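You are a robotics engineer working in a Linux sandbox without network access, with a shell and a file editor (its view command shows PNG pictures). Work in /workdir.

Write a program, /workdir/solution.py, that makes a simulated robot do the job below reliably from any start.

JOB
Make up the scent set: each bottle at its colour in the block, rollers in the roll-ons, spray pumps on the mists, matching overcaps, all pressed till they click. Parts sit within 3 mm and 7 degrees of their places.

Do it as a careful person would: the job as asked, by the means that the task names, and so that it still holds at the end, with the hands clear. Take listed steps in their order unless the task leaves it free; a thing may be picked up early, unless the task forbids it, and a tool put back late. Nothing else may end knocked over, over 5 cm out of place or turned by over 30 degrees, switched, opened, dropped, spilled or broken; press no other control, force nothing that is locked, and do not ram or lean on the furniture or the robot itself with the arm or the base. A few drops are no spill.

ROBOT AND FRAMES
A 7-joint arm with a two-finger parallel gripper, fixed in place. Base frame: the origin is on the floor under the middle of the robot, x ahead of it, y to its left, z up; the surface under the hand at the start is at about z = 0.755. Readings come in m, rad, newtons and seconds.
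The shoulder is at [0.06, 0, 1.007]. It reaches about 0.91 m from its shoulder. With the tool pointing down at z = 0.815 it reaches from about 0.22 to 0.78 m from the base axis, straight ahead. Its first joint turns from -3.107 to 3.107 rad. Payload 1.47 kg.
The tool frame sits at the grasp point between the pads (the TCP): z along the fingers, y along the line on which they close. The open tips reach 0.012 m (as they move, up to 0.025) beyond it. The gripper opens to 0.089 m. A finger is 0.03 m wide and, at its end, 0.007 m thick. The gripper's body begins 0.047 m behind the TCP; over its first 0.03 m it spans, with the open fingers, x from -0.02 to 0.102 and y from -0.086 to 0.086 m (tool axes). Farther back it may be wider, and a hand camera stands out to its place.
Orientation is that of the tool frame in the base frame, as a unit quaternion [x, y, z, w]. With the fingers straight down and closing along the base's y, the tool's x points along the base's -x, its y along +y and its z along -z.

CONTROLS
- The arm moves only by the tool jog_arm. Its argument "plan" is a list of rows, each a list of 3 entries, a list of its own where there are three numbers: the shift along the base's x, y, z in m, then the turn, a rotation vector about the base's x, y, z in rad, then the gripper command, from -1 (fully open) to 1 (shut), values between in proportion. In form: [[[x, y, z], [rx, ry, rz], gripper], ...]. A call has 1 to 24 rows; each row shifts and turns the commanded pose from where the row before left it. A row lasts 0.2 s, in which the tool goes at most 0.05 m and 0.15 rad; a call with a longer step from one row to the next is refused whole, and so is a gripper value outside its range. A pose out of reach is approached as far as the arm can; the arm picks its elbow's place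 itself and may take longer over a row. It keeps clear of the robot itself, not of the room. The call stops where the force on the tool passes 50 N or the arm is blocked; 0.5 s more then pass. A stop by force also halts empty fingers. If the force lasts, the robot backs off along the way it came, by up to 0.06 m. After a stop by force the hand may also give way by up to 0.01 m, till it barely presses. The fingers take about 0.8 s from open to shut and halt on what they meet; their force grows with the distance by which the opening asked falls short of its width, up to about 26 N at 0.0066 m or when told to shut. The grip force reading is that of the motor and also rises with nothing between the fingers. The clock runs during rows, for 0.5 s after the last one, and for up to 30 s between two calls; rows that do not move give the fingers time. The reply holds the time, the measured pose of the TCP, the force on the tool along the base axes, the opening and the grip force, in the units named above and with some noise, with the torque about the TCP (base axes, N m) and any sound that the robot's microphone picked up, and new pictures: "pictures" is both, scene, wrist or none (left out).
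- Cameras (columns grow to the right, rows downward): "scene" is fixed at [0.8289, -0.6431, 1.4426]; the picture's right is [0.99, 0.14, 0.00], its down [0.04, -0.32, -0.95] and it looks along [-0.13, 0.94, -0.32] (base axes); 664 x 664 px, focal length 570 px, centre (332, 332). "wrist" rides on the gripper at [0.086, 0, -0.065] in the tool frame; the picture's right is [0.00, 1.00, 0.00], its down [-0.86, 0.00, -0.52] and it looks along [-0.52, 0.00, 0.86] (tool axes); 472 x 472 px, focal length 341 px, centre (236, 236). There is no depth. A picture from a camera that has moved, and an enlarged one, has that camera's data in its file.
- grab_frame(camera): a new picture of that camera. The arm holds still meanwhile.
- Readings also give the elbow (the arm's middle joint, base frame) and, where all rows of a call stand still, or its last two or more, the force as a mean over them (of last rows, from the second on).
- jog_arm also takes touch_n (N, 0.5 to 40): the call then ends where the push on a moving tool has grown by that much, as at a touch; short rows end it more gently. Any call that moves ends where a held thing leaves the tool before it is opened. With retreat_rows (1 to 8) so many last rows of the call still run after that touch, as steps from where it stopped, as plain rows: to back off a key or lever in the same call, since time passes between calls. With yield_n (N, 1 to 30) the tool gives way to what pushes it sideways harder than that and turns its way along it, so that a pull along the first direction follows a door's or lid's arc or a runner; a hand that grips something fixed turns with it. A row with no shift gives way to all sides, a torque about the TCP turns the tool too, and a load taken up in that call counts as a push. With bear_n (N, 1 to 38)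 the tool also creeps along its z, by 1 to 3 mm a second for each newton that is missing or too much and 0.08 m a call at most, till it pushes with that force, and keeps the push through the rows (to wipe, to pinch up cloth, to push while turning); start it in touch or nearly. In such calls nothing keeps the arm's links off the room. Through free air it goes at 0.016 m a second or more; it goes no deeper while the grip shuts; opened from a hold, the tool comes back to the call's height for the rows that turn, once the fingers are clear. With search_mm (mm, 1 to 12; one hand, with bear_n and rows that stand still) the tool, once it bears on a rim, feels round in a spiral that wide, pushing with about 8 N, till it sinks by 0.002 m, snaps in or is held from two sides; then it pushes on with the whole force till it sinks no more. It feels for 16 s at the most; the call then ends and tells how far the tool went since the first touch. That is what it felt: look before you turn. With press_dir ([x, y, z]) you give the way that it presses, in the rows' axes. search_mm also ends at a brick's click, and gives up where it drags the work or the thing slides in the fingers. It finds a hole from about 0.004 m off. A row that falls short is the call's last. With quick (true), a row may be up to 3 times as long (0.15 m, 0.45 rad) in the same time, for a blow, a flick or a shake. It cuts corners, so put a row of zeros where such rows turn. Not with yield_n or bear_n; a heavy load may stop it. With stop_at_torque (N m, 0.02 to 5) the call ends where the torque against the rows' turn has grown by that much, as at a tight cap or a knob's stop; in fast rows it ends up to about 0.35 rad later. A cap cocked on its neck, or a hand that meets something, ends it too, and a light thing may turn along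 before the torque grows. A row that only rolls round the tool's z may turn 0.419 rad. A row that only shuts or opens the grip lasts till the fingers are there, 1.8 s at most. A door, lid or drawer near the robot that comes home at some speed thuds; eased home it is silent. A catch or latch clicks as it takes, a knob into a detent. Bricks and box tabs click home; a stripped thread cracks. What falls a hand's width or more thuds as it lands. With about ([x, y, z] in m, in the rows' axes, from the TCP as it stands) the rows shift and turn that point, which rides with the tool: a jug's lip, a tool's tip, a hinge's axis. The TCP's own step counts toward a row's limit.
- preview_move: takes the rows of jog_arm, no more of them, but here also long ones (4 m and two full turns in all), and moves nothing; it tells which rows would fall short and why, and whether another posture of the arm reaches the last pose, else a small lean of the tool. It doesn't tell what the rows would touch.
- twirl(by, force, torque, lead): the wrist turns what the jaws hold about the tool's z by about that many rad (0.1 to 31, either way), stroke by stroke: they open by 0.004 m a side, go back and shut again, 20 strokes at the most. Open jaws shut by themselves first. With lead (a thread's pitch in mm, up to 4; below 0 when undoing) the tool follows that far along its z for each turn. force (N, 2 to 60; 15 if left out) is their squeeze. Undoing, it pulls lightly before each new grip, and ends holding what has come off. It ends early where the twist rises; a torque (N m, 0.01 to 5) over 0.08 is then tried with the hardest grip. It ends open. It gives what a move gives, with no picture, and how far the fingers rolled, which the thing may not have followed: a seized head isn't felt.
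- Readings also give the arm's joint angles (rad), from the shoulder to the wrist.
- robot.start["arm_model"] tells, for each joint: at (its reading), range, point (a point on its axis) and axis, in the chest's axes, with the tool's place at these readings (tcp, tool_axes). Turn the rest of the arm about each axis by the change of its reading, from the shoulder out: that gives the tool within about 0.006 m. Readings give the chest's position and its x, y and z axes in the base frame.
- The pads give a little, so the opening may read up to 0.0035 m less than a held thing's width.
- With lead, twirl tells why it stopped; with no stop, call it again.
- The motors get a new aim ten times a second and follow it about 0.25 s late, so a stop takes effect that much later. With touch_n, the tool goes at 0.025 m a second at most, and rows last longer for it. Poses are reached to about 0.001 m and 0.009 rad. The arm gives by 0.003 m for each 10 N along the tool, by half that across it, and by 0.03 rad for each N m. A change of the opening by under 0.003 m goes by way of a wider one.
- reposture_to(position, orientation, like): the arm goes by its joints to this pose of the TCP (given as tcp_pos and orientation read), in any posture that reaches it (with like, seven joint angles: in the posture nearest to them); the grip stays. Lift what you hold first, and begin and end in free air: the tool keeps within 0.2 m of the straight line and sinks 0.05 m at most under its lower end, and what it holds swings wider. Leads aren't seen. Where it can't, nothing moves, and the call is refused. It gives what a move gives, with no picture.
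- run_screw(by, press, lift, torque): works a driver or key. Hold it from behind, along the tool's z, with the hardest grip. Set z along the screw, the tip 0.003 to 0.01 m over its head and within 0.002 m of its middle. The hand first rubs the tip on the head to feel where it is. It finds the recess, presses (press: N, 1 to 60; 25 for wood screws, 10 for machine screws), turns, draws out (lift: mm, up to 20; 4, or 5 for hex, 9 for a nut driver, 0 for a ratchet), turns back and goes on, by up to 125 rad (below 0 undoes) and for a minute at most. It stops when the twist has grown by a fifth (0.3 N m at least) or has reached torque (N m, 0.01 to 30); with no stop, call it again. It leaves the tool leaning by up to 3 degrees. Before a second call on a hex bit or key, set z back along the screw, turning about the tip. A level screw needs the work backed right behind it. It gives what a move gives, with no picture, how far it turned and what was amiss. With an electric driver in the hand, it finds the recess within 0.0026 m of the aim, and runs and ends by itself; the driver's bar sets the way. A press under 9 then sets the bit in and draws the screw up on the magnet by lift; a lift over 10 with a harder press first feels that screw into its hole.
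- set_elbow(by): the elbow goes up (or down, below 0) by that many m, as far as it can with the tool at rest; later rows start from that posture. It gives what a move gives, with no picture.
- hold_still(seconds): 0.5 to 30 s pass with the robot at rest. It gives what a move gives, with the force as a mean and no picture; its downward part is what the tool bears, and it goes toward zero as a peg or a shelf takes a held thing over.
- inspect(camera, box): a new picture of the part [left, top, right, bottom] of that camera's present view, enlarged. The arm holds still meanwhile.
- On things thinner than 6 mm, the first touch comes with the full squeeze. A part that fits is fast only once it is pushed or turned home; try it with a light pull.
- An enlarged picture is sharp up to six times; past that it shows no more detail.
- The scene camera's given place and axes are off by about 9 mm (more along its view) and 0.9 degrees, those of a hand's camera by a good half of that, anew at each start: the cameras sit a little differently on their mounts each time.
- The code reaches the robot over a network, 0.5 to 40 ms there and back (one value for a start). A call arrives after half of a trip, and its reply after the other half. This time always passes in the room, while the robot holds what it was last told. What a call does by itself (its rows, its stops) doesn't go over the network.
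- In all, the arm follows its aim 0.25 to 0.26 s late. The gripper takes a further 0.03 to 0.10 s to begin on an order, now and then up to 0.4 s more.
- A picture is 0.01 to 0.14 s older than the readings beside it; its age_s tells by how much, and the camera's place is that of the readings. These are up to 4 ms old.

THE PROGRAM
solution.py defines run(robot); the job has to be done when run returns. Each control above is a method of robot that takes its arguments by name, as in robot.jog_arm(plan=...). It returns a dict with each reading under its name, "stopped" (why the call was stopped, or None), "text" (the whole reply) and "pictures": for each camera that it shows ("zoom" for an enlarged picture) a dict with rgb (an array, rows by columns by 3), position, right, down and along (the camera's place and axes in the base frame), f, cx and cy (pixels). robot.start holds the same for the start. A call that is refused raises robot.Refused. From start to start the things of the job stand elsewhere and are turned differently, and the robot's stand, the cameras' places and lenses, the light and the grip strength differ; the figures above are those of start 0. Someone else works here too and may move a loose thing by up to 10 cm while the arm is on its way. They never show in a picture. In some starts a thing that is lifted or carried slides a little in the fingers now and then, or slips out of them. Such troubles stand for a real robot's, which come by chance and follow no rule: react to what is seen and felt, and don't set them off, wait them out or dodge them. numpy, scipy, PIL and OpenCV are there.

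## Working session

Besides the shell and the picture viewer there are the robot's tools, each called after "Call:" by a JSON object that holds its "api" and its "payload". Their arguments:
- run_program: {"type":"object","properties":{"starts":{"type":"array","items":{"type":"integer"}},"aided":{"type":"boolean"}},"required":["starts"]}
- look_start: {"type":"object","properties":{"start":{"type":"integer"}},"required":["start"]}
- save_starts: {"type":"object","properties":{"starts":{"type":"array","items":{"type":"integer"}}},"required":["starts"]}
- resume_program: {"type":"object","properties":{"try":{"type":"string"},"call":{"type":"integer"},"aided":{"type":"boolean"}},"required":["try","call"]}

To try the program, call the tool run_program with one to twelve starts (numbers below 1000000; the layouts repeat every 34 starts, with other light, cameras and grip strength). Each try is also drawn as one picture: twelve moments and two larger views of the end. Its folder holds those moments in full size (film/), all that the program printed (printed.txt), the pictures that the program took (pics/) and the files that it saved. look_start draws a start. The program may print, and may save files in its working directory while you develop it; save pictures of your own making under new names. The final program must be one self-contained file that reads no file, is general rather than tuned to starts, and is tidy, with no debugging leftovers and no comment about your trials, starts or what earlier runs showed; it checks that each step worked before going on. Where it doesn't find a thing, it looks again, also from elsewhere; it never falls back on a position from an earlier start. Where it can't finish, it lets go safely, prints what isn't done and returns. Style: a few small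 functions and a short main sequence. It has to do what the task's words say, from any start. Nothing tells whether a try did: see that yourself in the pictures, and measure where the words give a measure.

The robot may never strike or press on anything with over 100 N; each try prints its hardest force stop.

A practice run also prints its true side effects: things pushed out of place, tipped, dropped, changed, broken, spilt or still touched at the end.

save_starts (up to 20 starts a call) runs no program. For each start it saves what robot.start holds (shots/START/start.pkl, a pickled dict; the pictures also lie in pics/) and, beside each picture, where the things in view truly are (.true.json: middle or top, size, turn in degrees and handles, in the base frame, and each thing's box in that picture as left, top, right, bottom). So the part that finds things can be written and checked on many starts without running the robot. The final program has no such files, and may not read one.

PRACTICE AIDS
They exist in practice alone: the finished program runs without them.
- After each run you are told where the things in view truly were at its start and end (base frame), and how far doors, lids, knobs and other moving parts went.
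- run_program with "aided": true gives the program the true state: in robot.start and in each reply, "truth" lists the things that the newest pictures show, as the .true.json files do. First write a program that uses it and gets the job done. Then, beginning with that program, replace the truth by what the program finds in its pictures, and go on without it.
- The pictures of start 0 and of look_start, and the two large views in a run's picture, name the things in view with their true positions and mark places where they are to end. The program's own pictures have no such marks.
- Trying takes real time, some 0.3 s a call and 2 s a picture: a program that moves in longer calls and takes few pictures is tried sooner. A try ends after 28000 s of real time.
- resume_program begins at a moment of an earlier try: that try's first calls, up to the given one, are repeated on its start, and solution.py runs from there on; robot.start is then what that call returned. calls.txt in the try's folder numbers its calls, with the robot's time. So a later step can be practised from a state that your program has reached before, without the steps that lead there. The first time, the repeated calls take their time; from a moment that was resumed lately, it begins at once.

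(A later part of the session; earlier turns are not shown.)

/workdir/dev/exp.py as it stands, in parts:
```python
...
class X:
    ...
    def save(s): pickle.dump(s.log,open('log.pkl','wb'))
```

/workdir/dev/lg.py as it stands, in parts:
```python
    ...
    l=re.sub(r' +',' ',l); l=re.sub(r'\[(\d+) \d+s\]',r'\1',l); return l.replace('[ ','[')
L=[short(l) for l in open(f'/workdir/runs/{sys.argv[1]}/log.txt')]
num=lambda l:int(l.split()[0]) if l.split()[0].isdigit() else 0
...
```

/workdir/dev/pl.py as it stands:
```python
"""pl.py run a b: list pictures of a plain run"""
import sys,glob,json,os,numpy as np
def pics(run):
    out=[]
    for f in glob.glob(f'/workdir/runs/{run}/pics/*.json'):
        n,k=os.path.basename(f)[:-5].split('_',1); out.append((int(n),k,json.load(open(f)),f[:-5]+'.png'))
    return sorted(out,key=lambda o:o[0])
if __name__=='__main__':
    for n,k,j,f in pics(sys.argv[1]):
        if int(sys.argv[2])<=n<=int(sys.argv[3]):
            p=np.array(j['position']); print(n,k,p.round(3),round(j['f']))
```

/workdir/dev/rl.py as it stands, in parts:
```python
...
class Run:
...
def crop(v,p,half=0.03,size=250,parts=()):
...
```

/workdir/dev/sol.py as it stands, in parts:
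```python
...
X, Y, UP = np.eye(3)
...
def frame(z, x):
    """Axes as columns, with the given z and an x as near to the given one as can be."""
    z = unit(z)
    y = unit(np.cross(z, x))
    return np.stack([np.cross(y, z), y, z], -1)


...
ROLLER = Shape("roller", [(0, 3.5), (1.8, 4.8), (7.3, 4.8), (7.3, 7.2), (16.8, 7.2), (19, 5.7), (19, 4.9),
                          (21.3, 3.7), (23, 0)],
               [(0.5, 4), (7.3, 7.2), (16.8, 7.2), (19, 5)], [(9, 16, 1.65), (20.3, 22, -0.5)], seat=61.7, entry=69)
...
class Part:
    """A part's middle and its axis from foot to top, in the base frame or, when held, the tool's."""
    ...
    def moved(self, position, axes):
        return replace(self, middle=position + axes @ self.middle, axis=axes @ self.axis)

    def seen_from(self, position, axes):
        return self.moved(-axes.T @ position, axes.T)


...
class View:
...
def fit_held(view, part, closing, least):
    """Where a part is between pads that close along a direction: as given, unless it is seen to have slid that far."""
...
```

Call:
{"api": "run_program", "payload": {"starts": [278,288,295,296,297,298,299,300,301,302,303,304], "aided": true}}

```text
start 278: the program ran to its end; ended at 1120 s after 898 calls; force stops 0; side effects: none; picture: runs/019_start278/film.png
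truly, at the start (base frame, m): walnut scent block middle [0.423, 0.448, 0.768], turned -40.0 degrees; pink scent bottle middle [0.261, 0.747, 0.767], turned -45.0 degrees; blue scent bottle middle [0.27, 0.444, 0.785], turned 170.0 degrees; yellow scent bottle middle [0.284, 0.619, 0.794], turned -45.0 degrees; purple scent bottle middle [0.122, 0.586, 0.767], turned 133.0 degrees; green scent bottle middle [0.111, 0.687, 0.767], turned -136.0 degrees; roller ball plug middle [0.537, 0.224, 0.767], turned -18.0 degrees; spray pump middle [0.605, 0.14, 0.764], turned -43.0 degrees; roller ball plug middle [0.496, 0.511, 0.767], turned -143.0 degrees; spray pump middle [0.638, 0.106, 0.764], turned -5.0 degrees; roller ball plug middle [0.445, 0.288, 0.767], turned 176.0 degrees; pink overcap middle [0.716, 0.221, 0.78], turned -45.0 degrees; blue overcap middle [0.674, 0.359, 0.773], turned -167.0 degrees; yellow overcap middle [0.826, 0.172, 0.767], turned -94.0 degrees; purple overcap middle [0.645, 0.292, 0.782], turned -45.0 degrees; green overcap middle [0.749, 0.265, 0.771], turned 141.0 degrees
truly, at the end (base frame, m): walnut scent block middle [0.423, 0.448, 0.768], turned -40.0 degrees; blue scent bottle middle [0.393, 0.491, 0.794], turned -146.0 degrees; yellow scent bottle middle [0.432, 0.458, 0.794], turned -78.0 degrees; purple scent bottle middle [0.469, 0.426, 0.794], turned 24.0 degrees; green scent bottle middle [0.508, 0.393, 0.794], turned -119.0 degrees; pink overcap middle [0.355, 0.523, 0.829], turned 45.0 degrees; blue overcap middle [0.393, 0.491, 0.831], turned -90.0 degrees; yellow overcap middle [0.432, 0.458, 0.829], turned 105.0 degrees; purple overcap middle [0.469, 0.426, 0.831], turned -60.0 degrees; green overcap middle [0.508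, 0.393, 0.829], turned 112.0 degrees; small funnel middle [0.519, 0.598, 0.78], turned -45.0 degrees; kitchen scale tare button middle [0.66, 0.441, 0.774], slid to -0.0 (shut 0.0, open 0.002); empty spare bottle middle [0.457, 0.711, 0.79], turned 115.0 degrees; kitchen scale middle [0.682, 0.541, 0.764], turned -45.0 degrees; empty spare bottle middle [0.398, 0.711, 0.79], turned -5.0 degrees; bottle rack middle [0.428, 0.711, 0.766], turned -45.0 degrees
truly, parts that move: kitchen scale tare button slides from 0 (shut) to 2 (open) mm: -0 at the start, -0 to -0 on the way, -0 at the end
Setback: the part slipped out of the fingers.
Setback: the arm did not get to its goal.

start 288: the program ran to its end; ended at 1000 s after 743 calls; force stops 0; side effects: none; picture: runs/019_start288/film.png
truly, at the start (base frame, m): walnut scent block middle [0.394, 0.346, 0.768], turned -55.0 degrees; pink scent bottle middle [0.244, 0.598, 0.767], turned -37.0 degrees; blue scent bottle middle [0.184, 0.368, 0.767], turned 166.0 degrees; yellow scent bottle middle [0.288, 0.545, 0.78], turned 115.0 degrees; purple scent bottle middle [0.181, 0.483, 0.794], turned -141.0 degrees; green scent bottle middle [0.072, 0.613, 0.785], turned 106.0 degrees; roller ball plug middle [0.573, -0.022, 0.767], turned -119.0 degrees; spray pump middle [0.616, 0.036, 0.773], turned 175.0 degrees; roller ball plug middle [0.73, -0.007, 0.767], turned 123.0 degrees; spray pump middle [0.587, -0.071, 0.764], turned -11.0 degrees; roller ball plug middle [0.322, 0.219, 0.767], turned 117.0 degrees; pink overcap middle [0.645, 0.079, 0.78], turned -45.0 degrees; blue overcap middle [0.55, 0.194, 0.782], turned -8.0 degrees; yellow overcap middle [0.702, 0.094, 0.771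], turned 168.0 degrees; purple overcap middle [0.595, 0.168, 0.782], turned 180.0 degrees; green overcap middle [0.609, 0.115, 0.78], turned -45.0 degrees
truly, at the end (base frame, m): walnut scent block middle [0.394, 0.346, 0.768], turned -55.0 degrees; pink scent bottle middle [0.348, 0.436, 0.794], turned 75.0 degrees; blue scent bottle middle [0.376, 0.394, 0.794], turned -96.0 degrees; yellow scent bottle middle [0.404, 0.353, 0.794], turned 8.0 degrees; purple scent bottle middle [0.433, 0.313, 0.794], turned -171.0 degrees; green scent bottle middle [0.461, 0.271, 0.794], turned 107.0 degrees; pink overcap middle [0.348, 0.436, 0.829], turned 30.0 degrees; blue overcap middle [0.376, 0.394, 0.831], turned 39.0 degrees; yellow overcap middle [0.404, 0.353, 0.829], turned -117.0 degrees; purple overcap middle [0.433, 0.313, 0.831], turned -120.0 degrees; green overcap middle [0.461, 0.271, 0.829], turned 30.0 degrees; small funnel middle [0.449, 0.456, 0.78], turned -45.0 degrees; kitchen scale tare button middle [0.59, 0.3, 0.774], slid to -0.0 (shut 0.0, open 0.002); empty spare bottle middle [0.386, 0.569, 0.79], turned 115.0 degrees; kitchen scale middle [0.611, 0.4, 0.764], turned -45.0 degrees; empty spare bottle middle [0.328, 0.569, 0.79], turned -5.0 degrees
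truly, parts that move: kitchen scale tare button slides from 0 (shut) to 2 (open) mm: -0 at the start, -0 to -0 on the way, -0 at the end

start 295: the program ran to its end; ended at 831 s after 653 calls; force stops 0; side effects: none; picture: runs/019_start295/film.png
truly, at the start (base frame, m): walnut scent block middle [0.404, 0.483, 0.768], turned -40.0 degrees; pink scent bottle middle [0.181, 0.684, 0.794], turned -45.0 degrees; blue scent bottle middle [0.207, 0.464, 0.785], turned 99.0 degrees; yellow scent bottle middle [0.309, 0.637, 0.785], turned -31.0 degrees; purple scent bottle middle [0.161, 0.614, 0.794], turned -45.0 degrees; green scent bottle middle [0.119, 0.55, 0.785], turned -128.0 degrees; roller ball plug middle [0.455, 0.234, 0.767], turned -71.0 degrees; spray pump middle [0.546, 0.137, 0.764], turned 26.0 degrees; roller ball plug middle [0.442, 0.349, 0.762], turned -139.0 degrees; spray pump middle [0.593, 0.116, 0.764], turned -132.0 degrees; roller ball plug middle [0.641, 0.348, 0.767], turned -153.0 degrees; pink overcap middle [0.639, 0.2, 0.78], turned -134.0 degrees; blue overcap middle [0.558, 0.288, 0.782], turned -136.0 degrees; yellow overcap middle [0.658, 0.166, 0.78], turned -45.0 degrees; purple overcap middle [0.613, 0.295, 0.782], turned -61.0 degrees; green overcap middle [0.577, 0.232, 0.78], turned -21.0 degrees
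truly, at the end (base frame, m): walnut scent block middle [0.404, 0.483, 0.768], turned -40.0 degrees; blue scent bottle middle [0.374, 0.524, 0.794], turned 130.0 degrees; yellow scent bottle middle [0.412, 0.492, 0.794], turned -2.0 degrees; purple scent bottle middle [0.45, 0.46, 0.794], turned -77.0 degrees; green scent bottle middle [0.488, 0.428, 0.794], turned 130.0 degrees; pink overcap middle [0.335, 0.557, 0.829], turned -29.0 degrees; blue overcap middle [0.374, 0.524, 0.831], turned -75.0 degrees; yellow overcap middle [0.412, 0.492, 0.829], turned 105.0 degrees; purple overcap middle [0.45, 0.46, 0.831], turned -76.0 degrees; green overcap middle [0.488, 0.428, 0.829], turned -49.0 degrees; kitchen scale tare button middle [0.59, 0.441, 0.774], slid to -0.0 (shut 0.0, open 0.002); kitchen scale middle [0.611, 0.541, 0.764], turned -45.0 degrees; small funnel middle [0.449, 0.598, 0.78], turned -45.0 degrees; lab beaker middle [0.693, 0.389, 0.802], turned -45.0 degrees; closure board middle [0.587, 0.234, 0.782], turned -45.0 degrees; broken old cap middle [0.53, 0.686, 0.763], turned -45.0 degrees
truly, parts that move: kitchen scale tare button slides from 0 (shut) to 2 (open) mm: -0 at the start, -0 to -0 on the way, -0 at the end

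start 296: the program ran to its end; ended at 814 s after 635 calls; force stops 0; side effects: none; picture: runs/019_start296/film.png
truly, at the start (base frame, m): walnut scent block middle [0.414, 0.475, 0.768], turned -69.0 degrees; pink scent bottle middle [0.273, 0.722, 0.794], turned 32.0 degrees; blue scent bottle middle [0.182, 0.552, 0.785], turned -157.0 degrees; yellow scent bottle middle [0.287, 0.671, 0.794], turned -42.0 degrees; purple scent bottle middle [0.231, 0.523, 0.785], turned -136.0 degrees; green scent bottle middle [0.178, 0.72, 0.794], turned 177.0 degrees; roller ball plug middle [0.357, 0.366, 0.767], turned 43.0 degrees; spray pump middle [0.601, 0.202, 0.773], turned 45.0 degrees; roller ball plug middle [0.511, 0.212, 0.767], turned 149.0 degrees; spray pump middle [0.669, 0.143, 0.773], turned -120.0 degrees; roller ball plug middle [0.627, 0.121, 0.767], turned -143.0 degrees; pink overcap middle [0.705, 0.312, 0.771], turned 31.0 degrees; blue overcap middle [0.574, 0.362, 0.782], turned -45.0 degrees; yellow overcap middle [0.744, 0.233, 0.78], turned -102.0 degrees; purple overcap middle [0.633, 0.394, 0.773], turned -114.0 degrees; green overcap middle [0.664, 0.336, 0.771], turned -30.0 degrees
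truly, at the end (base frame, m): walnut scent block middle [0.414, 0.475, 0.768], turned -69.0 degrees; pink scent bottle middle [0.39, 0.574, 0.794], turned 17.0 degrees; blue scent bottle middle [0.407, 0.527, 0.794], turned -158.0 degrees; yellow scent bottle middle [0.425, 0.48, 0.794], turned -57.0 degrees; purple scent bottle middle [0.443, 0.433, 0.794], turned -137.0 degrees; green scent bottle middle [0.461, 0.386, 0.794], turned 151.0 degrees; pink overcap middle [0.39, 0.574, 0.829], turned 60.0 degrees; blue overcap middle [0.407, 0.527, 0.831], turned -15.0 degrees; yellow overcap middle [0.425, 0.48, 0.829], turned -42.0 degrees; purple overcap middle [0.443, 0.433, 0.831], turned -89.0 degrees; green overcap middle [0.461, 0.386, 0.829], turned -8.0 degrees; small funnel middle [0.484, 0.633, 0.78], turned -45.0 degrees; empty spare bottle middle [0.363, 0.746, 0.79], turned -5.0 degrees; empty spare bottle middle [0.421, 0.746, 0.79], turned 115.0 degrees; bottle rack middle [0.392, 0.746, 0.766], turned -45.0 degrees; scent bottle board middle [0.24, 0.67, 0.762], turned -42.0 degrees

start 297: the program ran to its end; ended at 840 s after 647 calls; force stops 0; side effects: none; picture: runs/019_start297/film.png
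truly, at the start (base frame, m): walnut scent block middle [0.358, 0.407, 0.768], turned -32.0 degrees; pink scent bottle middle [0.138, 0.691, 0.794], turned -173.0 degrees; blue scent bottle middle [0.234, 0.362, 0.785], turned -25.0 degrees; yellow scent bottle middle [0.276, 0.605, 0.785], turned 152.0 degrees; purple scent bottle middle [0.122, 0.477, 0.785], turned -2.0 degrees; green scent bottle middle [0.084, 0.671, 0.794], turned -96.0 degrees; roller ball plug middle [0.625, -0.031, 0.767], turned -56.0 degrees; spray pump middle [0.539, 0.15, 0.773], turned -59.0 degrees; roller ball plug middle [0.3, 0.277, 0.767], turned -11.0 degrees; spray pump middle [0.609, 0.073, 0.767], turned 45.0 degrees; roller ball plug middle [0.371, 0.217, 0.767], turned 172.0 degrees; pink overcap middle [0.619, 0.208, 0.78], turned -58.0 degrees; blue overcap middle [0.541, 0.289, 0.782], turned -63.0 degrees; yellow overcap middle [0.681, 0.2, 0.767], turned 136.0 degrees; purple overcap middle [0.6, 0.312, 0.773], turned 170.0 degrees; green overcap middle [0.556, 0.219, 0.78], turned -94.0 degrees
truly, at the end (base frame, m): walnut scent block middle [0.358, 0.407, 0.768], turned -32.0 degrees; pink scent bottle middle [0.279, 0.47, 0.794], turned 156.0 degrees; blue scent bottle middle [0.321, 0.444, 0.794], turned -85.0 degrees; yellow scent bottle middle [0.365, 0.417, 0.794], turned -164.0 degrees; purple scent bottle middle [0.407, 0.391, 0.794], turned -93.0 degrees; green scent bottle middle [0.449, 0.364, 0.794], turned -140.0 degrees; pink overcap middle [0.279, 0.47, 0.829], turned 46.0 degrees; blue overcap middle [0.321, 0.444, 0.831], turned -63.0 degrees; yellow overcap middle [0.365, 0.417, 0.829], turned 45.0 degrees; purple overcap middle [0.407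, 0.391, 0.831], turned 125.0 degrees; green overcap middle [0.449, 0.364, 0.829], turned -94.0 degrees; small funnel middle [0.413, 0.562, 0.78], turned -45.0 degrees; kitchen scale tare button middle [0.554, 0.406, 0.774], slid to -0.0 (shut 0.0, open 0.002); kitchen scale middle [0.576, 0.506, 0.764], turned -45.0 degrees; empty spare bottle middle [0.351, 0.675, 0.79], turned 115.0 degrees; empty spare bottle middle [0.292, 0.675, 0.79], turned -5.0 degrees
truly, parts that move: kitchen scale tare button slides from 0 (shut) to 2 (open) mm: -0 at the start, -0 to -0 on the way, -0 at the end

start 298: the program ran to its end; ended at 1049 s after 831 calls; force stops 0; side effects: none; picture: runs/019_start298/film.png
truly, at the start (base frame, m): walnut scent block middle [0.321, 0.478, 0.768], turned -36.0 degrees; pink scent bottle middle [0.115, 0.772, 0.785], turned -21.0 degrees; blue scent bottle middle [0.092, 0.506, 0.767], turned -38.0 degrees; yellow scent bottle middle [0.233, 0.665, 0.776], turned -60.0 degrees; purple scent bottle middle [-0.009, 0.599, 0.785], turned 43.0 degrees; green scent bottle middle [0.053, 0.807, 0.785], turned 100.0 degrees; roller ball plug middle [0.479, 0.384, 0.767], turned -48.0 degrees; spray pump middle [0.521, 0.2, 0.773], turned -19.0 degrees; roller ball plug middle [0.196, 0.479, 0.767], turned -12.0 degrees; spray pump middle [0.496, 0.098, 0.764], turned -64.0 degrees; roller ball plug middle [0.402, 0.275, 0.776], turned 116.0 degrees; pink overcap middle [0.601, 0.279, 0.767], turned -48.0 degrees; blue overcap middle [0.469, 0.321, 0.782], turned -46.0 degrees; yellow overcap middle [0.58, 0.182, 0.78], turned -132.0 degrees; purple overcap middle [0.504, 0.285, 0.782], turned -46.0 degrees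; green overcap middle [0.539, 0.249, 0.78], turned -46.0 degrees
truly, at the end (base frame, m): walnut scent block middle [0.321, 0.478, 0.768], turned -36.0 degrees; pink scent bottle middle [0.247, 0.547, 0.794], turned -5.0 degrees; blue scent bottle middle [0.288, 0.517, 0.794], turned -82.0 degrees; yellow scent bottle middle [0.327, 0.488, 0.794], turned -81.0 degrees; purple scent bottle middle [0.368, 0.458, 0.794], turned 23.0 degrees; green scent bottle middle [0.408, 0.427, 0.794], turned 129.0 degrees; pink overcap middle [0.247, 0.547, 0.829], turned 3.0 degrees; blue overcap middle [0.288, 0.517, 0.831], turned -1.0 degrees; yellow overcap middle [0.327, 0.488, 0.829], turned -26.0 degrees; purple overcap middle [0.368, 0.458, 0.831], turned 51.0 degrees; green overcap middle [0.408, 0.427, 0.829], turned -76.0 degrees; empty spare bottle middle [0.257, 0.711, 0.79], turned -5.0 degrees; small funnel middle [0.378, 0.598, 0.78], turned -45.0 degrees; scent bottle board middle [0.113, 0.636, 0.762], turned -45.0 degrees; empty spare bottle middle [0.315, 0.711, 0.79], turned 115.0 degrees; bottle rack middle [0.286, 0.711, 0.766], turned -45.0 degrees
truly, parts that move: dropper teat slides from 0 (shut) to 2 (open) mm: -0 at the start, -0 to -0 on the way, -0 at the end; kitchen scale tare button slides from 0 (shut) to 2 (open) mm: -0 at the start, -0 to -0 on the way, -0 at the end
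Setback: the part slipped out of the fingers.

start 299: the program ran to its end; ended at 778 s after 620 calls; force stops 0; side effects: none; picture: runs/019_start299/film.png
truly, at the start (base frame, m): walnut scent block middle [0.29, 0.484, 0.768], turned -36.0 degrees; pink scent bottle middle [0.071, 0.767, 0.794], turned 102.0 degrees; blue scent bottle middle [0.153, 0.565, 0.777], turned 134.0 degrees; yellow scent bottle middle [0.096, 0.694, 0.794], turned -166.0 degrees; purple scent bottle middle [-0.03, 0.621, 0.785], turned -55.0 degrees; green scent bottle middle [-0.018, 0.694, 0.794], turned -25.0 degrees; roller ball plug middle [0.616, 0.246, 0.767], turned -17.0 degrees; spray pump middle [0.447, 0.159, 0.764], turned -99.0 degrees; roller ball plug middle [0.284, 0.309, 0.767], turned 151.0 degrees; spray pump middle [0.495, 0.122, 0.764], turned 141.0 degrees; roller ball plug middle [0.341, 0.249, 0.767], turned -153.0 degrees; pink overcap middle [0.533, 0.355, 0.771], turned 95.0 degrees; blue overcap middle [0.414, 0.357, 0.782], turned -42.0 degrees; yellow overcap middle [0.559, 0.196, 0.78], turned 109.0 degrees; purple overcap middle [0.498, 0.392, 0.773], turned 6.0 degrees; green overcap middle [0.477, 0.281, 0.78], turned 89.0 degrees
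truly, at the end (base frame, m): walnut scent block middle [0.29, 0.485, 0.768], turned -36.0 degrees; pink scent bottle middle [0.217, 0.554, 0.794], turned 87.0 degrees; blue scent bottle middle [0.257, 0.524, 0.794], turned 118.0 degrees; yellow scent bottle middle [0.297, 0.495, 0.794], turned 167.0 degrees; purple scent bottle middle [0.338, 0.465, 0.794], turned -38.0 degrees; green scent bottle middle [0.379, 0.435, 0.794], turned -53.0 degrees; pink overcap middle [0.217, 0.554, 0.829], turned -175.0 degrees; blue overcap middle [0.257, 0.524, 0.831], turned 3.0 degrees; yellow overcap middle [0.297, 0.495, 0.829], turned -176.0 degrees; purple overcap middle [0.338, 0.465, 0.831], turned 126.0 degrees; green overcap middle [0.379, 0.435, 0.829], turned 59.0 degrees; small funnel middle [0.343, 0.633, 0.78], turned -45.0 degrees; empty spare bottle middle [0.221, 0.746, 0.79], turned -5.0 degrees; empty spare bottle middle [0.28, 0.746, 0.79], turned 115.0 degrees; bottle rack middle [0.251, 0.746, 0.766], turned -45.0 degrees; scent bottle board middle [0.077, 0.691, 0.762], turned -45.0 degrees

start 300: the program ran to its end; ended at 845 s after 652 calls; force stops 0; side effects: none; picture: runs/019_start300/film.png
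truly, at the start (base frame, m): walnut scent block middle [0.344, 0.493, 0.768], turned -47.0 degrees; pink scent bottle middle [0.132, 0.685, 0.794], turned -48.0 degrees; blue scent bottle middle [0.137, 0.482, 0.785], turned 147.0 degrees; yellow scent bottle middle [0.135, 0.629, 0.794], turned 61.0 degrees; purple scent bottle middle [0.045, 0.542, 0.785], turned 100.0 degrees; green scent bottle middle [0.009, 0.717, 0.785], turned -1.0 degrees; roller ball plug middle [0.566, 0.318, 0.767], turned -69.0 degrees; spray pump middle [0.503, 0.114, 0.765], turned -5.0 degrees; roller ball plug middle [0.293, 0.413, 0.767], turned -88.0 degrees; spray pump middle [0.575, 0.118, 0.773], turned -67.0 degrees; roller ball plug middle [0.203, 0.444, 0.767], turned 26.0 degrees; pink overcap middle [0.602, 0.255, 0.767], turned 146.0 degrees; blue overcap middle [0.48, 0.395, 0.773], turned 30.0 degrees; yellow overcap middle [0.601, 0.163, 0.78], turned -154.0 degrees; purple overcap middle [0.532, 0.36, 0.773], turned 122.0 degrees; green overcap middle [0.548, 0.221, 0.78], turned -142.0 degrees
truly, at the end (base frame, m): walnut scent block middle [0.344, 0.493, 0.768], turned -47.0 degrees; pink scent bottle middle [0.285, 0.575, 0.794], turned -64.0 degrees; blue scent bottle middle [0.319, 0.538, 0.794], turned 177.0 degrees; yellow scent bottle middle [0.353, 0.502, 0.794], turned 30.0 degrees; purple scent bottle middle [0.387, 0.465, 0.794], turned 114.0 degrees; green scent bottle middle [0.421, 0.428, 0.794], turned 13.0 degrees; pink overcap middle [0.285, 0.575, 0.829], turned 90.0 degrees; blue overcap middle [0.319, 0.538, 0.831], turned 134.0 degrees; yellow overcap middle [0.353, 0.502, 0.829], turned -78.0 degrees; purple overcap middle [0.387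, 0.465, 0.831], turned -162.0 degrees; green overcap middle [0.421, 0.428, 0.829], turned -82.0 degrees; small funnel middle [0.378, 0.598, 0.78], turned -45.0 degrees; empty spare bottle middle [0.257, 0.711, 0.79], turned -5.0 degrees; empty spare bottle middle [0.315, 0.711, 0.79], turned 115.0 degrees; bottle rack middle [0.286, 0.711, 0.766], turned -45.0 degrees; empty spare bottle middle [0.286, 0.74, 0.79], turned 75.0 degrees

start 301: the program ran to its end; ended at 838 s after 656 calls; force stops 0; side effects: none; picture: runs/019_start301/film.png
truly, at the start (base frame, m): walnut scent block middle [0.412, 0.503, 0.768], turned -50.0 degrees; pink scent bottle middle [0.292, 0.726, 0.785], turned -65.0 degrees; blue scent bottle middle [0.19, 0.559, 0.785], turned -108.0 degrees; yellow scent bottle middle [0.249, 0.707, 0.794], turned 10.0 degrees; purple scent bottle middle [0.161, 0.605, 0.785], turned 58.0 degrees; green scent bottle middle [0.169, 0.803, 0.785], turned 20.0 degrees; roller ball plug middle [0.378, 0.381, 0.767], turned 92.0 degrees; spray pump middle [0.609, 0.126, 0.764], turned -162.0 degrees; roller ball plug middle [0.5, 0.52, 0.767], turned -60.0 degrees; spray pump middle [0.664, 0.151, 0.8], turned -44.0 degrees; roller ball plug middle [0.565, 0.15, 0.767], turned 74.0 degrees; pink overcap middle [0.718, 0.272, 0.767], turned -43.0 degrees; blue overcap middle [0.6, 0.324, 0.782], turned -88.0 degrees; yellow overcap middle [0.71, 0.172, 0.78], turned 127.0 degrees; purple overcap middle [0.655, 0.351, 0.773], turned 48.0 degrees; green overcap middle [0.615, 0.239, 0.78], turned -99.0 degrees
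truly, at the end (base frame, m): walnut scent block middle [0.412, 0.503, 0.768], turned -50.0 degrees; pink scent bottle middle [0.356, 0.587, 0.794], turned -80.0 degrees; blue scent bottle middle [0.389, 0.55, 0.794], turned -78.0 degrees; yellow scent bottle middle [0.421, 0.511, 0.794], turned -6.0 degrees; purple scent bottle middle [0.454, 0.473, 0.794], turned 73.0 degrees; green scent bottle middle [0.486, 0.435, 0.794], turned 49.0 degrees; pink overcap middle [0.356, 0.587, 0.829], turned -62.0 degrees; blue overcap middle [0.389, 0.55, 0.831], turned -42.0 degrees; yellow overcap middle [0.421, 0.511, 0.829], turned -144.0 degrees; purple overcap middle [0.454, 0.473, 0.831], turned 123.0 degrees; green overcap middle [0.486, 0.435, 0.829], turned -39.0 degrees; empty spare bottle middle [0.363, 0.746, 0.79], turned -5.0 degrees; small funnel middle [0.484, 0.633, 0.78], turned -45.0 degrees; scent bottle board middle [0.219, 0.672, 0.762], turned -45.0 degrees; empty spare bottle middle [0.421, 0.746, 0.79], turned 115.0 degrees; bottle rack middle [0.392, 0.746, 0.766], turned -45.0 degrees

start 302: the program ran to its end; ended at 795 s after 629 calls; force stops 0; side effects: none; picture: runs/019_start302/film.png
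truly, at the start (base frame, m): walnut scent block middle [0.373, 0.393, 0.768], turned -33.0 degrees; pink scent bottle middle [0.164, 0.658, 0.794], turned -101.0 degrees; blue scent bottle middle [0.178, 0.433, 0.785], turned 142.0 degrees; yellow scent bottle middle [0.234, 0.643, 0.785], turned 178.0 degrees; purple scent bottle middle [0.13, 0.477, 0.785], turned -129.0 degrees; green scent bottle middle [0.084, 0.597, 0.794], turned -123.0 degrees; roller ball plug middle [0.686, 0.02, 0.767], turned -5.0 degrees; spray pump middle [0.553, 0.012, 0.764], turned -72.0 degrees; roller ball plug middle [0.735, 0.087, 0.767], turned -160.0 degrees; spray pump middle [0.635, 0.104, 0.8], turned -47.0 degrees; roller ball plug middle [0.435, 0.179, 0.767], turned 142.0 degrees; pink overcap middle [0.647, 0.185, 0.78], turned -47.0 degrees; blue overcap middle [0.524, 0.301, 0.782], turned 10.0 degrees; yellow overcap middle [0.682, 0.148, 0.78], turned -47.0 degrees; purple overcap middle [0.554, 0.242, 0.782], turned -55.0 degrees; green overcap middle [0.6, 0.2, 0.78], turned 109.0 degrees
truly, at the end (base frame, m): walnut scent block middle [0.373, 0.393, 0.768], turned -33.0 degrees; pink scent bottle middle [0.295, 0.458, 0.794], turned -116.0 degrees; blue scent bottle middle [0.337, 0.431, 0.794], turned 68.0 degrees; yellow scent bottle middle [0.38, 0.404, 0.794], turned 148.0 degrees; purple scent bottle middle [0.422, 0.377, 0.794], turned 141.0 degrees; green scent bottle middle [0.464, 0.35, 0.794], turned -169.0 degrees; pink overcap middle [0.295, 0.458, 0.829], turned 58.0 degrees; blue overcap middle [0.337, 0.431, 0.831], turned 71.0 degrees; yellow overcap middle [0.38, 0.404, 0.829], turned -61.0 degrees; purple overcap middle [0.422, 0.377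, 0.831], turned -69.0 degrees; green overcap middle [0.464, 0.35, 0.829], turned 63.0 degrees; kitchen scale tare button middle [0.59, 0.371, 0.774], slid to -0.0 (shut 0.0, open 0.002); small funnel middle [0.449, 0.527, 0.78], turned -45.0 degrees; kitchen scale middle [0.611, 0.47, 0.764], turned -45.0 degrees; closure board middle [0.59, 0.199, 0.782], turned -47.0 degrees; lab beaker middle [0.693, 0.318, 0.802], turned -45.0 degrees
truly, parts that move: kitchen scale tare button slides from 0 (shut) to 2 (open) mm: -0 at the start, -0 to -0 on the way, -0 at the end

start 303: the program ran to its end; ended at 833 s after 638 calls; force stops 0; side effects: none; picture: runs/019_start303/film.png
truly, at the start (base frame, m): walnut scent block middle [0.46, 0.463, 0.768], turned -48.0 degrees; pink scent bottle middle [0.22, 0.699, 0.794], turned -111.0 degrees; blue scent bottle middle [0.291, 0.456, 0.785], turned -15.0 degrees; yellow scent bottle middle [0.343, 0.663, 0.785], turned 36.0 degrees; purple scent bottle middle [0.235, 0.644, 0.794], turned -33.0 degrees; green scent bottle middle [0.09, 0.661, 0.785], turned 146.0 degrees; roller ball plug middle [0.398, 0.39, 0.767], turned -84.0 degrees; spray pump middle [0.612, 0.159, 0.764], turned 42.0 degrees; roller ball plug middle [0.831, 0.11, 0.767], turned -22.0 degrees; spray pump middle [0.697, 0.065, 0.764], turned 64.0 degrees; roller ball plug middle [0.648, 0.091, 0.767], turned 36.0 degrees; pink overcap middle [0.7, 0.265, 0.78], turned -63.0 degrees; blue overcap middle [0.664, 0.358, 0.767], turned -47.0 degrees; yellow overcap middle [0.757, 0.152, 0.78], turned 9.0 degrees; purple overcap middle [0.626, 0.278, 0.782], turned -135.0 degrees; green overcap middle [0.744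, 0.312, 0.771], turned -39.0 degrees
truly, at the end (base frame, m): walnut scent block middle [0.46, 0.463, 0.768], turned -48.0 degrees; pink scent bottle middle [0.402, 0.546, 0.794], turned -125.0 degrees; blue scent bottle middle [0.436, 0.508, 0.794], turned 15.0 degrees; yellow scent bottle middle [0.469, 0.471, 0.794], turned 86.0 degrees; purple scent bottle middle [0.503, 0.434, 0.794], turned -64.0 degrees; green scent bottle middle [0.537, 0.397, 0.794], turned 43.0 degrees; pink overcap middle [0.402, 0.546, 0.829], turned 13.0 degrees; blue overcap middle [0.436, 0.508, 0.831], turned -178.0 degrees; yellow overcap middle [0.469, 0.471, 0.829], turned 100.0 degrees; purple overcap middle [0.503, 0.434, 0.831], turned -106.0 degrees; green overcap middle [0.537, 0.397, 0.829], turned 35.0 degrees; small funnel middle [0.519, 0.598, 0.78], turned -45.0 degrees; empty spare bottle middle [0.398, 0.711, 0.79], turned -5.0 degrees; empty spare bottle middle [0.457, 0.711, 0.79], turned 115.0 degrees; bottle rack middle [0.428, 0.711, 0.766], turned -45.0 degrees; empty spare bottle middle [0.428, 0.74, 0.79], turned 75.0 degrees

start 304: the program ran to its end; ended at 740 s after 602 calls; force stops 0; side effects: none; picture: runs/019_start304/film.png
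truly, at the start (base frame, m): walnut scent block middle [0.328, 0.42, 0.768], turned 146.0 degrees; pink scent bottle middle [0.154, 0.653, 0.794], turned -46.0 degrees; blue scent bottle middle [0.167, 0.434, 0.785], turned -47.0 degrees; yellow scent bottle middle [0.203, 0.602, 0.794], turned -46.0 degrees; purple scent bottle middle [0.101, 0.513, 0.785], turned 77.0 degrees; green scent bottle middle [-0.006, 0.627, 0.785], turned 61.0 degrees; roller ball plug middle [0.297, 0.291, 0.767], turned 158.0 degrees; spray pump middle [0.498, 0.085, 0.764], turned 178.0 degrees; roller ball plug middle [0.393, 0.228, 0.767], turned -30.0 degrees; spray pump middle [0.549, 0.075, 0.764], turned -120.0 degrees; roller ball plug middle [0.332, 0.549, 0.767], turned 146.0 degrees; pink overcap middle [0.648, 0.184, 0.78], turned -37.0 degrees; blue overcap middle [0.474, 0.324, 0.773], turned 97.0 degrees; yellow overcap middle [0.679, 0.134, 0.78], turned 176.0 degrees; purple overcap middle [0.545, 0.286, 0.782], turned 109.0 degrees; green overcap middle [0.58, 0.207, 0.78], turned 11.0 degrees
truly, at the end (base frame, m): walnut scent block middle [0.328, 0.42, 0.768], turned 146.0 degrees; pink scent bottle middle [0.405, 0.355, 0.794], turned -75.0 degrees; blue scent bottle middle [0.363, 0.383, 0.794], turned -116.0 degrees; yellow scent bottle middle [0.321, 0.411, 0.794], turned -60.0 degrees; purple scent bottle middle [0.28, 0.439, 0.794], turned 107.0 degrees; green scent bottle middle [0.238, 0.467, 0.794], turned 45.0 degrees; pink overcap middle [0.405, 0.355, 0.829], turned -51.0 degrees; blue overcap middle [0.363, 0.383, 0.831], turned 59.0 degrees; yellow overcap middle [0.321, 0.411, 0.829], turned -78.0 degrees; purple overcap middle [0.28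, 0.439, 0.831], turned 169.0 degrees; green overcap middle [0.238, 0.467, 0.829], turned 68.0 degrees; small funnel middle [0.413, 0.562, 0.78], turned -45.0 degrees; kitchen scale tare button middle [0.554, 0.406, 0.774], slid to -0.0 (shut 0.0, open 0.002); kitchen scale middle [0.576, 0.506, 0.764], turned -45.0 degrees; lab beaker middle [0.657, 0.354, 0.802], turned -45.0 degrees; empty spare bottle middle [0.351, 0.675, 0.79], turned 115.0 degrees
truly, parts that move: kitchen scale tare button slides from 0 (shut) to 2 (open) mm: -0 at the start, -0 to -0 on the way, -0 at the end
```

```bash
cd /workdir; python3 dev/lg.py 019_start278; echo; grep -h "GRASP spray" runs/019_start288/log.txt; echo; grep -H "SLID" runs/01[3-9]_*/log.txt | sed 's/runs\///; s/\/log.txt//; s/  */ /g' | cut -c1-190
```

```text
475 GRASP roller [445. 288.5 766.8] ax 0 sc 0.73 cost 1.02 direct w 14 tilt 0 roll 0 a 0 [0. 0. 21.5] t 0.2
484 {} heard thud | | F [0.2 -0.5 -0.9] z 892.9
484 SETBACK the part slipped out of the fingers
485 {} | 2: the held thing left the tool; the commande | F [-0.2 0. 3.2] z 919.8
488 REFUSED 
491 GLIDE MISS [41.3 39.5 -9.2] 2.9494283370280163 [0.2 -2. -0.1 3. 0. 1.6 0.2] [-3. -1.7 -0.1 2.8 0.1 2.6 -2.8]
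491 SETBACK the arm did not get to its goal
626 fit [490. 273. 767.4] -> roller [495.4 272. 762.5] ax 90 sc 0.66 3 ~roller d[-0.6 1. 0.5] tilt 90
626 SURVEY cpu 7 table 754.4 10 loose; missing []

[515 646s] GRASP spray  None [615.7  36.5 773.5] ax 90 sc 0.89 cost 9.17 RESTAGE w 3 tilt 15 roll 15 a 90 [28.  -0.  21.5] t 4.9
[544 694s] GRASP spray  None [261.5 337.7 765.1] ax 91 sc 0.73 cost 2.25 direct w 19 tilt 54 roll 0 a -38 [ 2.   0.  35.5] t 0.1
[574 748s] GRASP spray  None [586.6 -71.1 763.9] ax 90 sc 0.80 cost 3.17 RESTAGE w 19 tilt 0 roll -0 a 90 [-14.    0.   17.5] t 0.2
[602 792s] GRASP spray  None [260.2 337.6 764. ] ax 90 sc 0.76 cost 2.06 direct w 19 tilt 60 roll 0 a -30 [-1.   0.  34.5] t 0.1

013_start78:[320 416s] SLID bottle green [416.2 375. 933.2] ax 1 sc 0.72 shift [-1.6 -2. -6.2] ang 0.4 ~green scent bottle d[-0.8 -2. -1.8] tilt 0
013_start78:[820 1106s] SLID overca purple [372.7 398.7 921. ] ax 1 sc 0.93 shift [-1.5 0.9 -7.3] ang 1.4 ~purple overcap d[-2.3 1.7 -7. ] tilt 2
013_start78:[869 1212s] SLID overca purple [369. 401.1 921.3] ax 10 sc 0.91 shift [-4.8 3.3 -7.6] ang 10.0 ~purple overcap d[-6. 4.1 -7.7] tilt 1
013_start78:[918 1318s] SLID overca purple [372. 398.9 920.8] ax 1 sc 0.91 shift [-1.8 1.2 -7.2] ang 1.5 ~purple overcap d[-2. 1.9 -7.2] tilt 1
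013_start78:[968 1427s] SLID overca purple [371.9 398.8 923.1] ax 2 sc 0.92 shift [-1.8 1.2 -5.2] ang 1.6 ~purple overcap d[-2.1 1.8 -4.9] tilt 1
013_start86:[667 961s] SLID overca green [370.4 379.4 932.8] ax 9 sc 0.87 shift [ 0.7 -3.5 -0.7] ang 8.4 ~green overcap d[-0.6 -0.6 -1.2] tilt 3
013_start89:[722 979s] SLID spray None [444.9 456.5 949. ] ax 5 sc 0.83 shift [0.7 0.1 3.1] ang 5.3 ~spray pump d[1.9 0.5 0. ] tilt 3
015_start116:[477 618s] SLID spray None [352. 480.4 891.5] ax 5 sc 0.85 shift [ 4.2 -0.2 -3.4] ang 5.0 ~spray pump d[ 3. -0.6 -3.5] tilt 3
015_start128:[491 685s] SLID spray None [519.9 197.6 869.9] ax 81 sc 0.84 shift [ 0.5 -0.9 1.6] ang 9.1 ~spray pump d[-0.1 -1.4 0.9] tilt 90
```

```bash
cd /workdir/dev; cat > t69.py <<'E'
from rl import *
np.set_printoptions(precision=3,suppress=True,linewidth=200)
r=Run('019_start278')
for n in range(476,496):
    name,kw,s=r.calls[n-1]
    t=[(np.array(o['centre']),o['tilt']) for o in s.get('truth',[]) if 'roller' in o['name']]
    print(n,name,{k:(np.round(v,2) if k!='plan' else len(v)) for k,v in kw.items() if k not in('camera','box')},np.array(s.get('tcp_pos',[])),s.get('gripper_width'),np.array(s.get('joint angles',[])).round(2),s.get('refused',''))
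print(r.calls[483][2]['text']); print(r.calls[484][2]['text'])
E
python3 t69.py
```

```text
476 reposture_to {'position': array([0.44, 0.29, 0.93]), 'like': array([ 0.64,  0.07, -0.  ,  2.05, -0.  ,  1.02,  0.12]), 'orientation': array([0.97, 0.26, 0.  , 0.  ])} [0.446 0.288 0.935] 0.0889 [ 0.67  0.07 -0.03  2.05  0.    1.02  0.12] 
477 jog_arm {'plan': 4} [0.445 0.288 0.883] 0.0889 [ 0.67  0.14 -0.03  2.13  0.    0.87  0.12] 
478 inspect {} [] None [] 
479 jog_arm {'plan': 1} [0.445 0.288 0.883] 0.0211 [ 0.67  0.13 -0.03  2.13  0.    0.87  0.12] 
480 jog_arm {'plan': 4, 'touch_n': np.int64(3)} [0.445 0.292 0.788] 0.0211 [ 0.66  0.32 -0.01  2.19  0.    0.62  0.12] 
481 jog_arm {'plan': 1, 'touch_n': np.int64(3)} [0.445 0.288 0.789] 0.0211 [ 0.65  0.32 -0.01  2.2   0.02  0.62  0.11] 
482 jog_arm {'plan': 1} [0.445 0.288 0.789] 0.014 [ 0.65  0.32 -0.01  2.2   0.02  0.62  0.11] 
483 jog_arm {'plan': 4} [0.444 0.287 0.814] 0.014 [ 0.65  0.26 -0.01  2.19  0.02  0.69  0.11] 
484 jog_arm {'plan': 4} [0.444 0.287 0.893] 0.0038 [ 0.65  0.12 -0.    2.12  0.    0.91  0.12] 
485 jog_arm {'plan': 2} [0.446 0.286 0.92 ] 0.0 [ 0.64  0.09 -0.    2.08  0.    0.97  0.12] 
486 jog_arm {'plan': 1} [0.445 0.285 0.916] 0.0888 [ 0.64  0.09 -0.    2.09  0.    0.97  0.12] 
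487 jog_arm {'plan': 1} [0.444 0.284 0.935] 0.0888 [0.64 0.06 0.   2.06 0.   1.02 0.12] 
488 reposture_to {'position': array([ 0.16, -0.  ,  1.01]), 'like': array([-2.95, -1.7 , -0.06,  2.77,  0.1 ,  2.61, -2.84]), 'orientation': array([ 0.96, -0.01,  0.27, -0.  ])} [] None [] it found no way there; nothing moved
489 jog_arm {'plan': 24} [0.342 0.183 0.96 ] 0.0888 [ 0.55 -0.43 -0.1   2.48  0.18  1.13  0.12] 
490 jog_arm {'plan': 24} [0.239 0.08  0.988] 0.0888 [ 0.3  -1.5  -0.14  2.97  0.1   1.35  0.17] 
491 jog_arm {'plan': 18} [0.199 0.039 0.996] 0.0888 [ 0.2  -1.98 -0.09  3.01  0.02  1.64  0.18] 
492 reposture_to {'position': array([0.38, 0.02, 1.01]), 'like': array([ 0.07, -1.04, -0.  ,  2.9 ,  0.  ,  0.74,  0.  ]), 'orientation': array([ 0.96,  0.03,  0.27, -0.01])} [0.377 0.023 1.006] 0.0888 [ 0.07 -1.03  0.    2.9   0.    0.74  0.  ] 
493 hold_still {'seconds': np.float64(0.5)} [0.377 0.023 1.006] 0.0888 [ 0.07 -1.04  0.    2.9   0.    0.74  0.  ] 
494 grab_frame {} [] None [] 
495 reposture_to {'position': array([0.35, 0.12, 1.01]), 'like': array([ 0.4 , -1.04, -0.  ,  2.9 ,  0.  ,  0.74,  0.  ]), 'orientation': array([ 0.94,  0.19,  0.26, -0.05])} [0.352 0.125 1.005] 0.0888 [ 0.4  -1.04  0.01  2.9   0.01  0.73  0.  ] 
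clock: 593.3
tcp_pos: [0.4438, 0.2869, 0.8929]
orientation: [0.967, 0.255, -0.003, 0.0]
ft_force: [0.2, -0.5, -0.9]
wrist_torque: [-0.01, -0.03, 0.01]
gripper_width: 0.0038
grasp_force: 1.7
joint angles: [0.646, 0.12, -0.005, 2.119, 0.005, 0.908, 0.12]
elbow: [0.1315, 0.0512, 1.2921]
joints allow a turn about the tool's z of: [2.967, -3.142]
chest position: [0.0, 0.0001, 1.007]
chest axes: [[1.0, 0.0, 0.0], [0.0, 1.0, 0.0], [0.0, 0.0, 1.0]]
heard: thud
clock: 594.3
tcp_pos: [0.4464, 0.2864, 0.9198]
orientation: [0.967, 0.255, 0.001, -0.002]
ft_force: [-0.2, 0.0, 3.2]
wrist_torque: [0.01, 0.04, 0.01]
gripper_width: 0.0
grasp_force: 20.5
joint angles: [0.639, 0.086, -0.002, 2.08, 0.003, 0.97, 0.117]
elbow: [0.1219, 0.0453, 1.2926]
joints allow a turn about the tool's z of: [2.967, -3.142]
chest position: [-0.0002, -0.0, 1.007]
chest axes: [[1.0, 0.0, 0.0002], [0.0, 1.0, 0.0001], [-0.0002, -0.0001, 1.0]]
stopped in row 2: the held thing left the tool; the commanded pose is now the measured one
```

```bash
cd /workdir/dev; cat > t70.py <<'E'
from rl import *
from pl import pics
import sol
r=Run('019_start278')
p0=r.start['pictures']['wrist']; A0=Rotation.from_quat(r.start['orientation']).as_matrix()
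cam=A0.T@frame(p0['along'],p0['right']); eye=A0.T@(np.array(p0['position'])-r.start['tcp_pos'])
P={n:(j,f) for n,k,j,f in pics('018_start278')}
def V(n):
    j,f=P[n]; A=frame(j['along'],j['right'])@cam.T
    return View({**j,'rgb':np.array(Image.open(f).convert('RGB'))},np.array(j['position'])-A@eye,A,r.lens)
if __name__=='__main__':
  ims=[]
  for n in (506,530,542,552,560,607):
    v=V(n); held=Part(ROLLER,None,np.array([0,0,21.5e-3]),-UP); c=held.moved(v.tcp,v.tool_axes)
    for least in (6e-3,6e-3,2e-3):
        f=fit_held(v,c,v.tool_axes[:,1],least); h=f.seen_from(v.tcp,v.tool_axes)
        print(n,v.tcp*1e3,'tilt %.1f'%np.degrees(np.arccos(-v.tool_axes[2,2])),least,h.middle*1e3,'%.1f'%np.degrees(np.arctan2(h.axis[0],-h.axis[2])))
    ims.append(crop(v,c.middle*1e3,0.018,400,[c,f]))
  Image.fromarray(np.vstack([np.hstack(ims[:3]),np.hstack(ims[3:])])).save('/tmp/m.png')
E
python3 t70.py
```

```text
506 [356.1 523.5 893.3] tilt 0.2 0.006 [-0.   0.  21.5] -0.0
506 [356.1 523.5 893.3] tilt 0.2 0.006 [-0.   0.  21.5] -0.0
506 [356.1 523.5 893.3] tilt 0.2 0.002 [-0.   0.  21.5] -0.0
530 [431.7 458.8 890.7] tilt 0.6 0.006 [-1.7  0.5 39.4] 0.2
530 [431.7 458.8 890.7] tilt 0.6 0.006 [ 1.8  0.4 35.4] 1.8
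530 [431.7 458.8 890.7] tilt 0.6 0.002 [ 3.  -0.1 34.2] 0.9
542 [428.9 456.6 903.4] tilt 2.3 0.006 [-0.  -0.  21.5] -0.0
542 [428.9 456.6 903.4] tilt 2.3 0.006 [-0.  -0.  21.5] -0.0
542 [428.9 456.6 903.4] tilt 2.3 0.002 [-0.9  0.7 23.1] 15.4
552 [427.7 455.1 893.1] tilt 15.3 0.006 [ 3.3 -0.2 32.7] 0.1
552 [427.7 455.1 893.1] tilt 15.3 0.006 [ 3.1 -0.2 33. ] 0.2
552 [427.7 455.1 893.1] tilt 15.3 0.002 [ 2.8 -0.2 33.2] 0.5
560 [353.6 365.  978.7] tilt 24.2 0.006 [ 1.6  0.2 35.5] -0.5
560 [353.6 365.  978.7] tilt 24.2 0.006 [ 2.3  0.2 34.7] 0.1
560 [353.6 365.  978.7] tilt 24.2 0.002 [ 2.2  0.3 34.8] 0.3
607 [508.1 391.9 893.8] tilt 0.3 0.006 [ 0.   0.  21.5] -0.0
607 [508.1 391.9 893.8] tilt 0.3 0.006 [ 0.   0.  21.5] -0.0
607 [508.1 391.9 893.8] tilt 0.3 0.002 [ 1.3  0.6 22.9] -0.1
```

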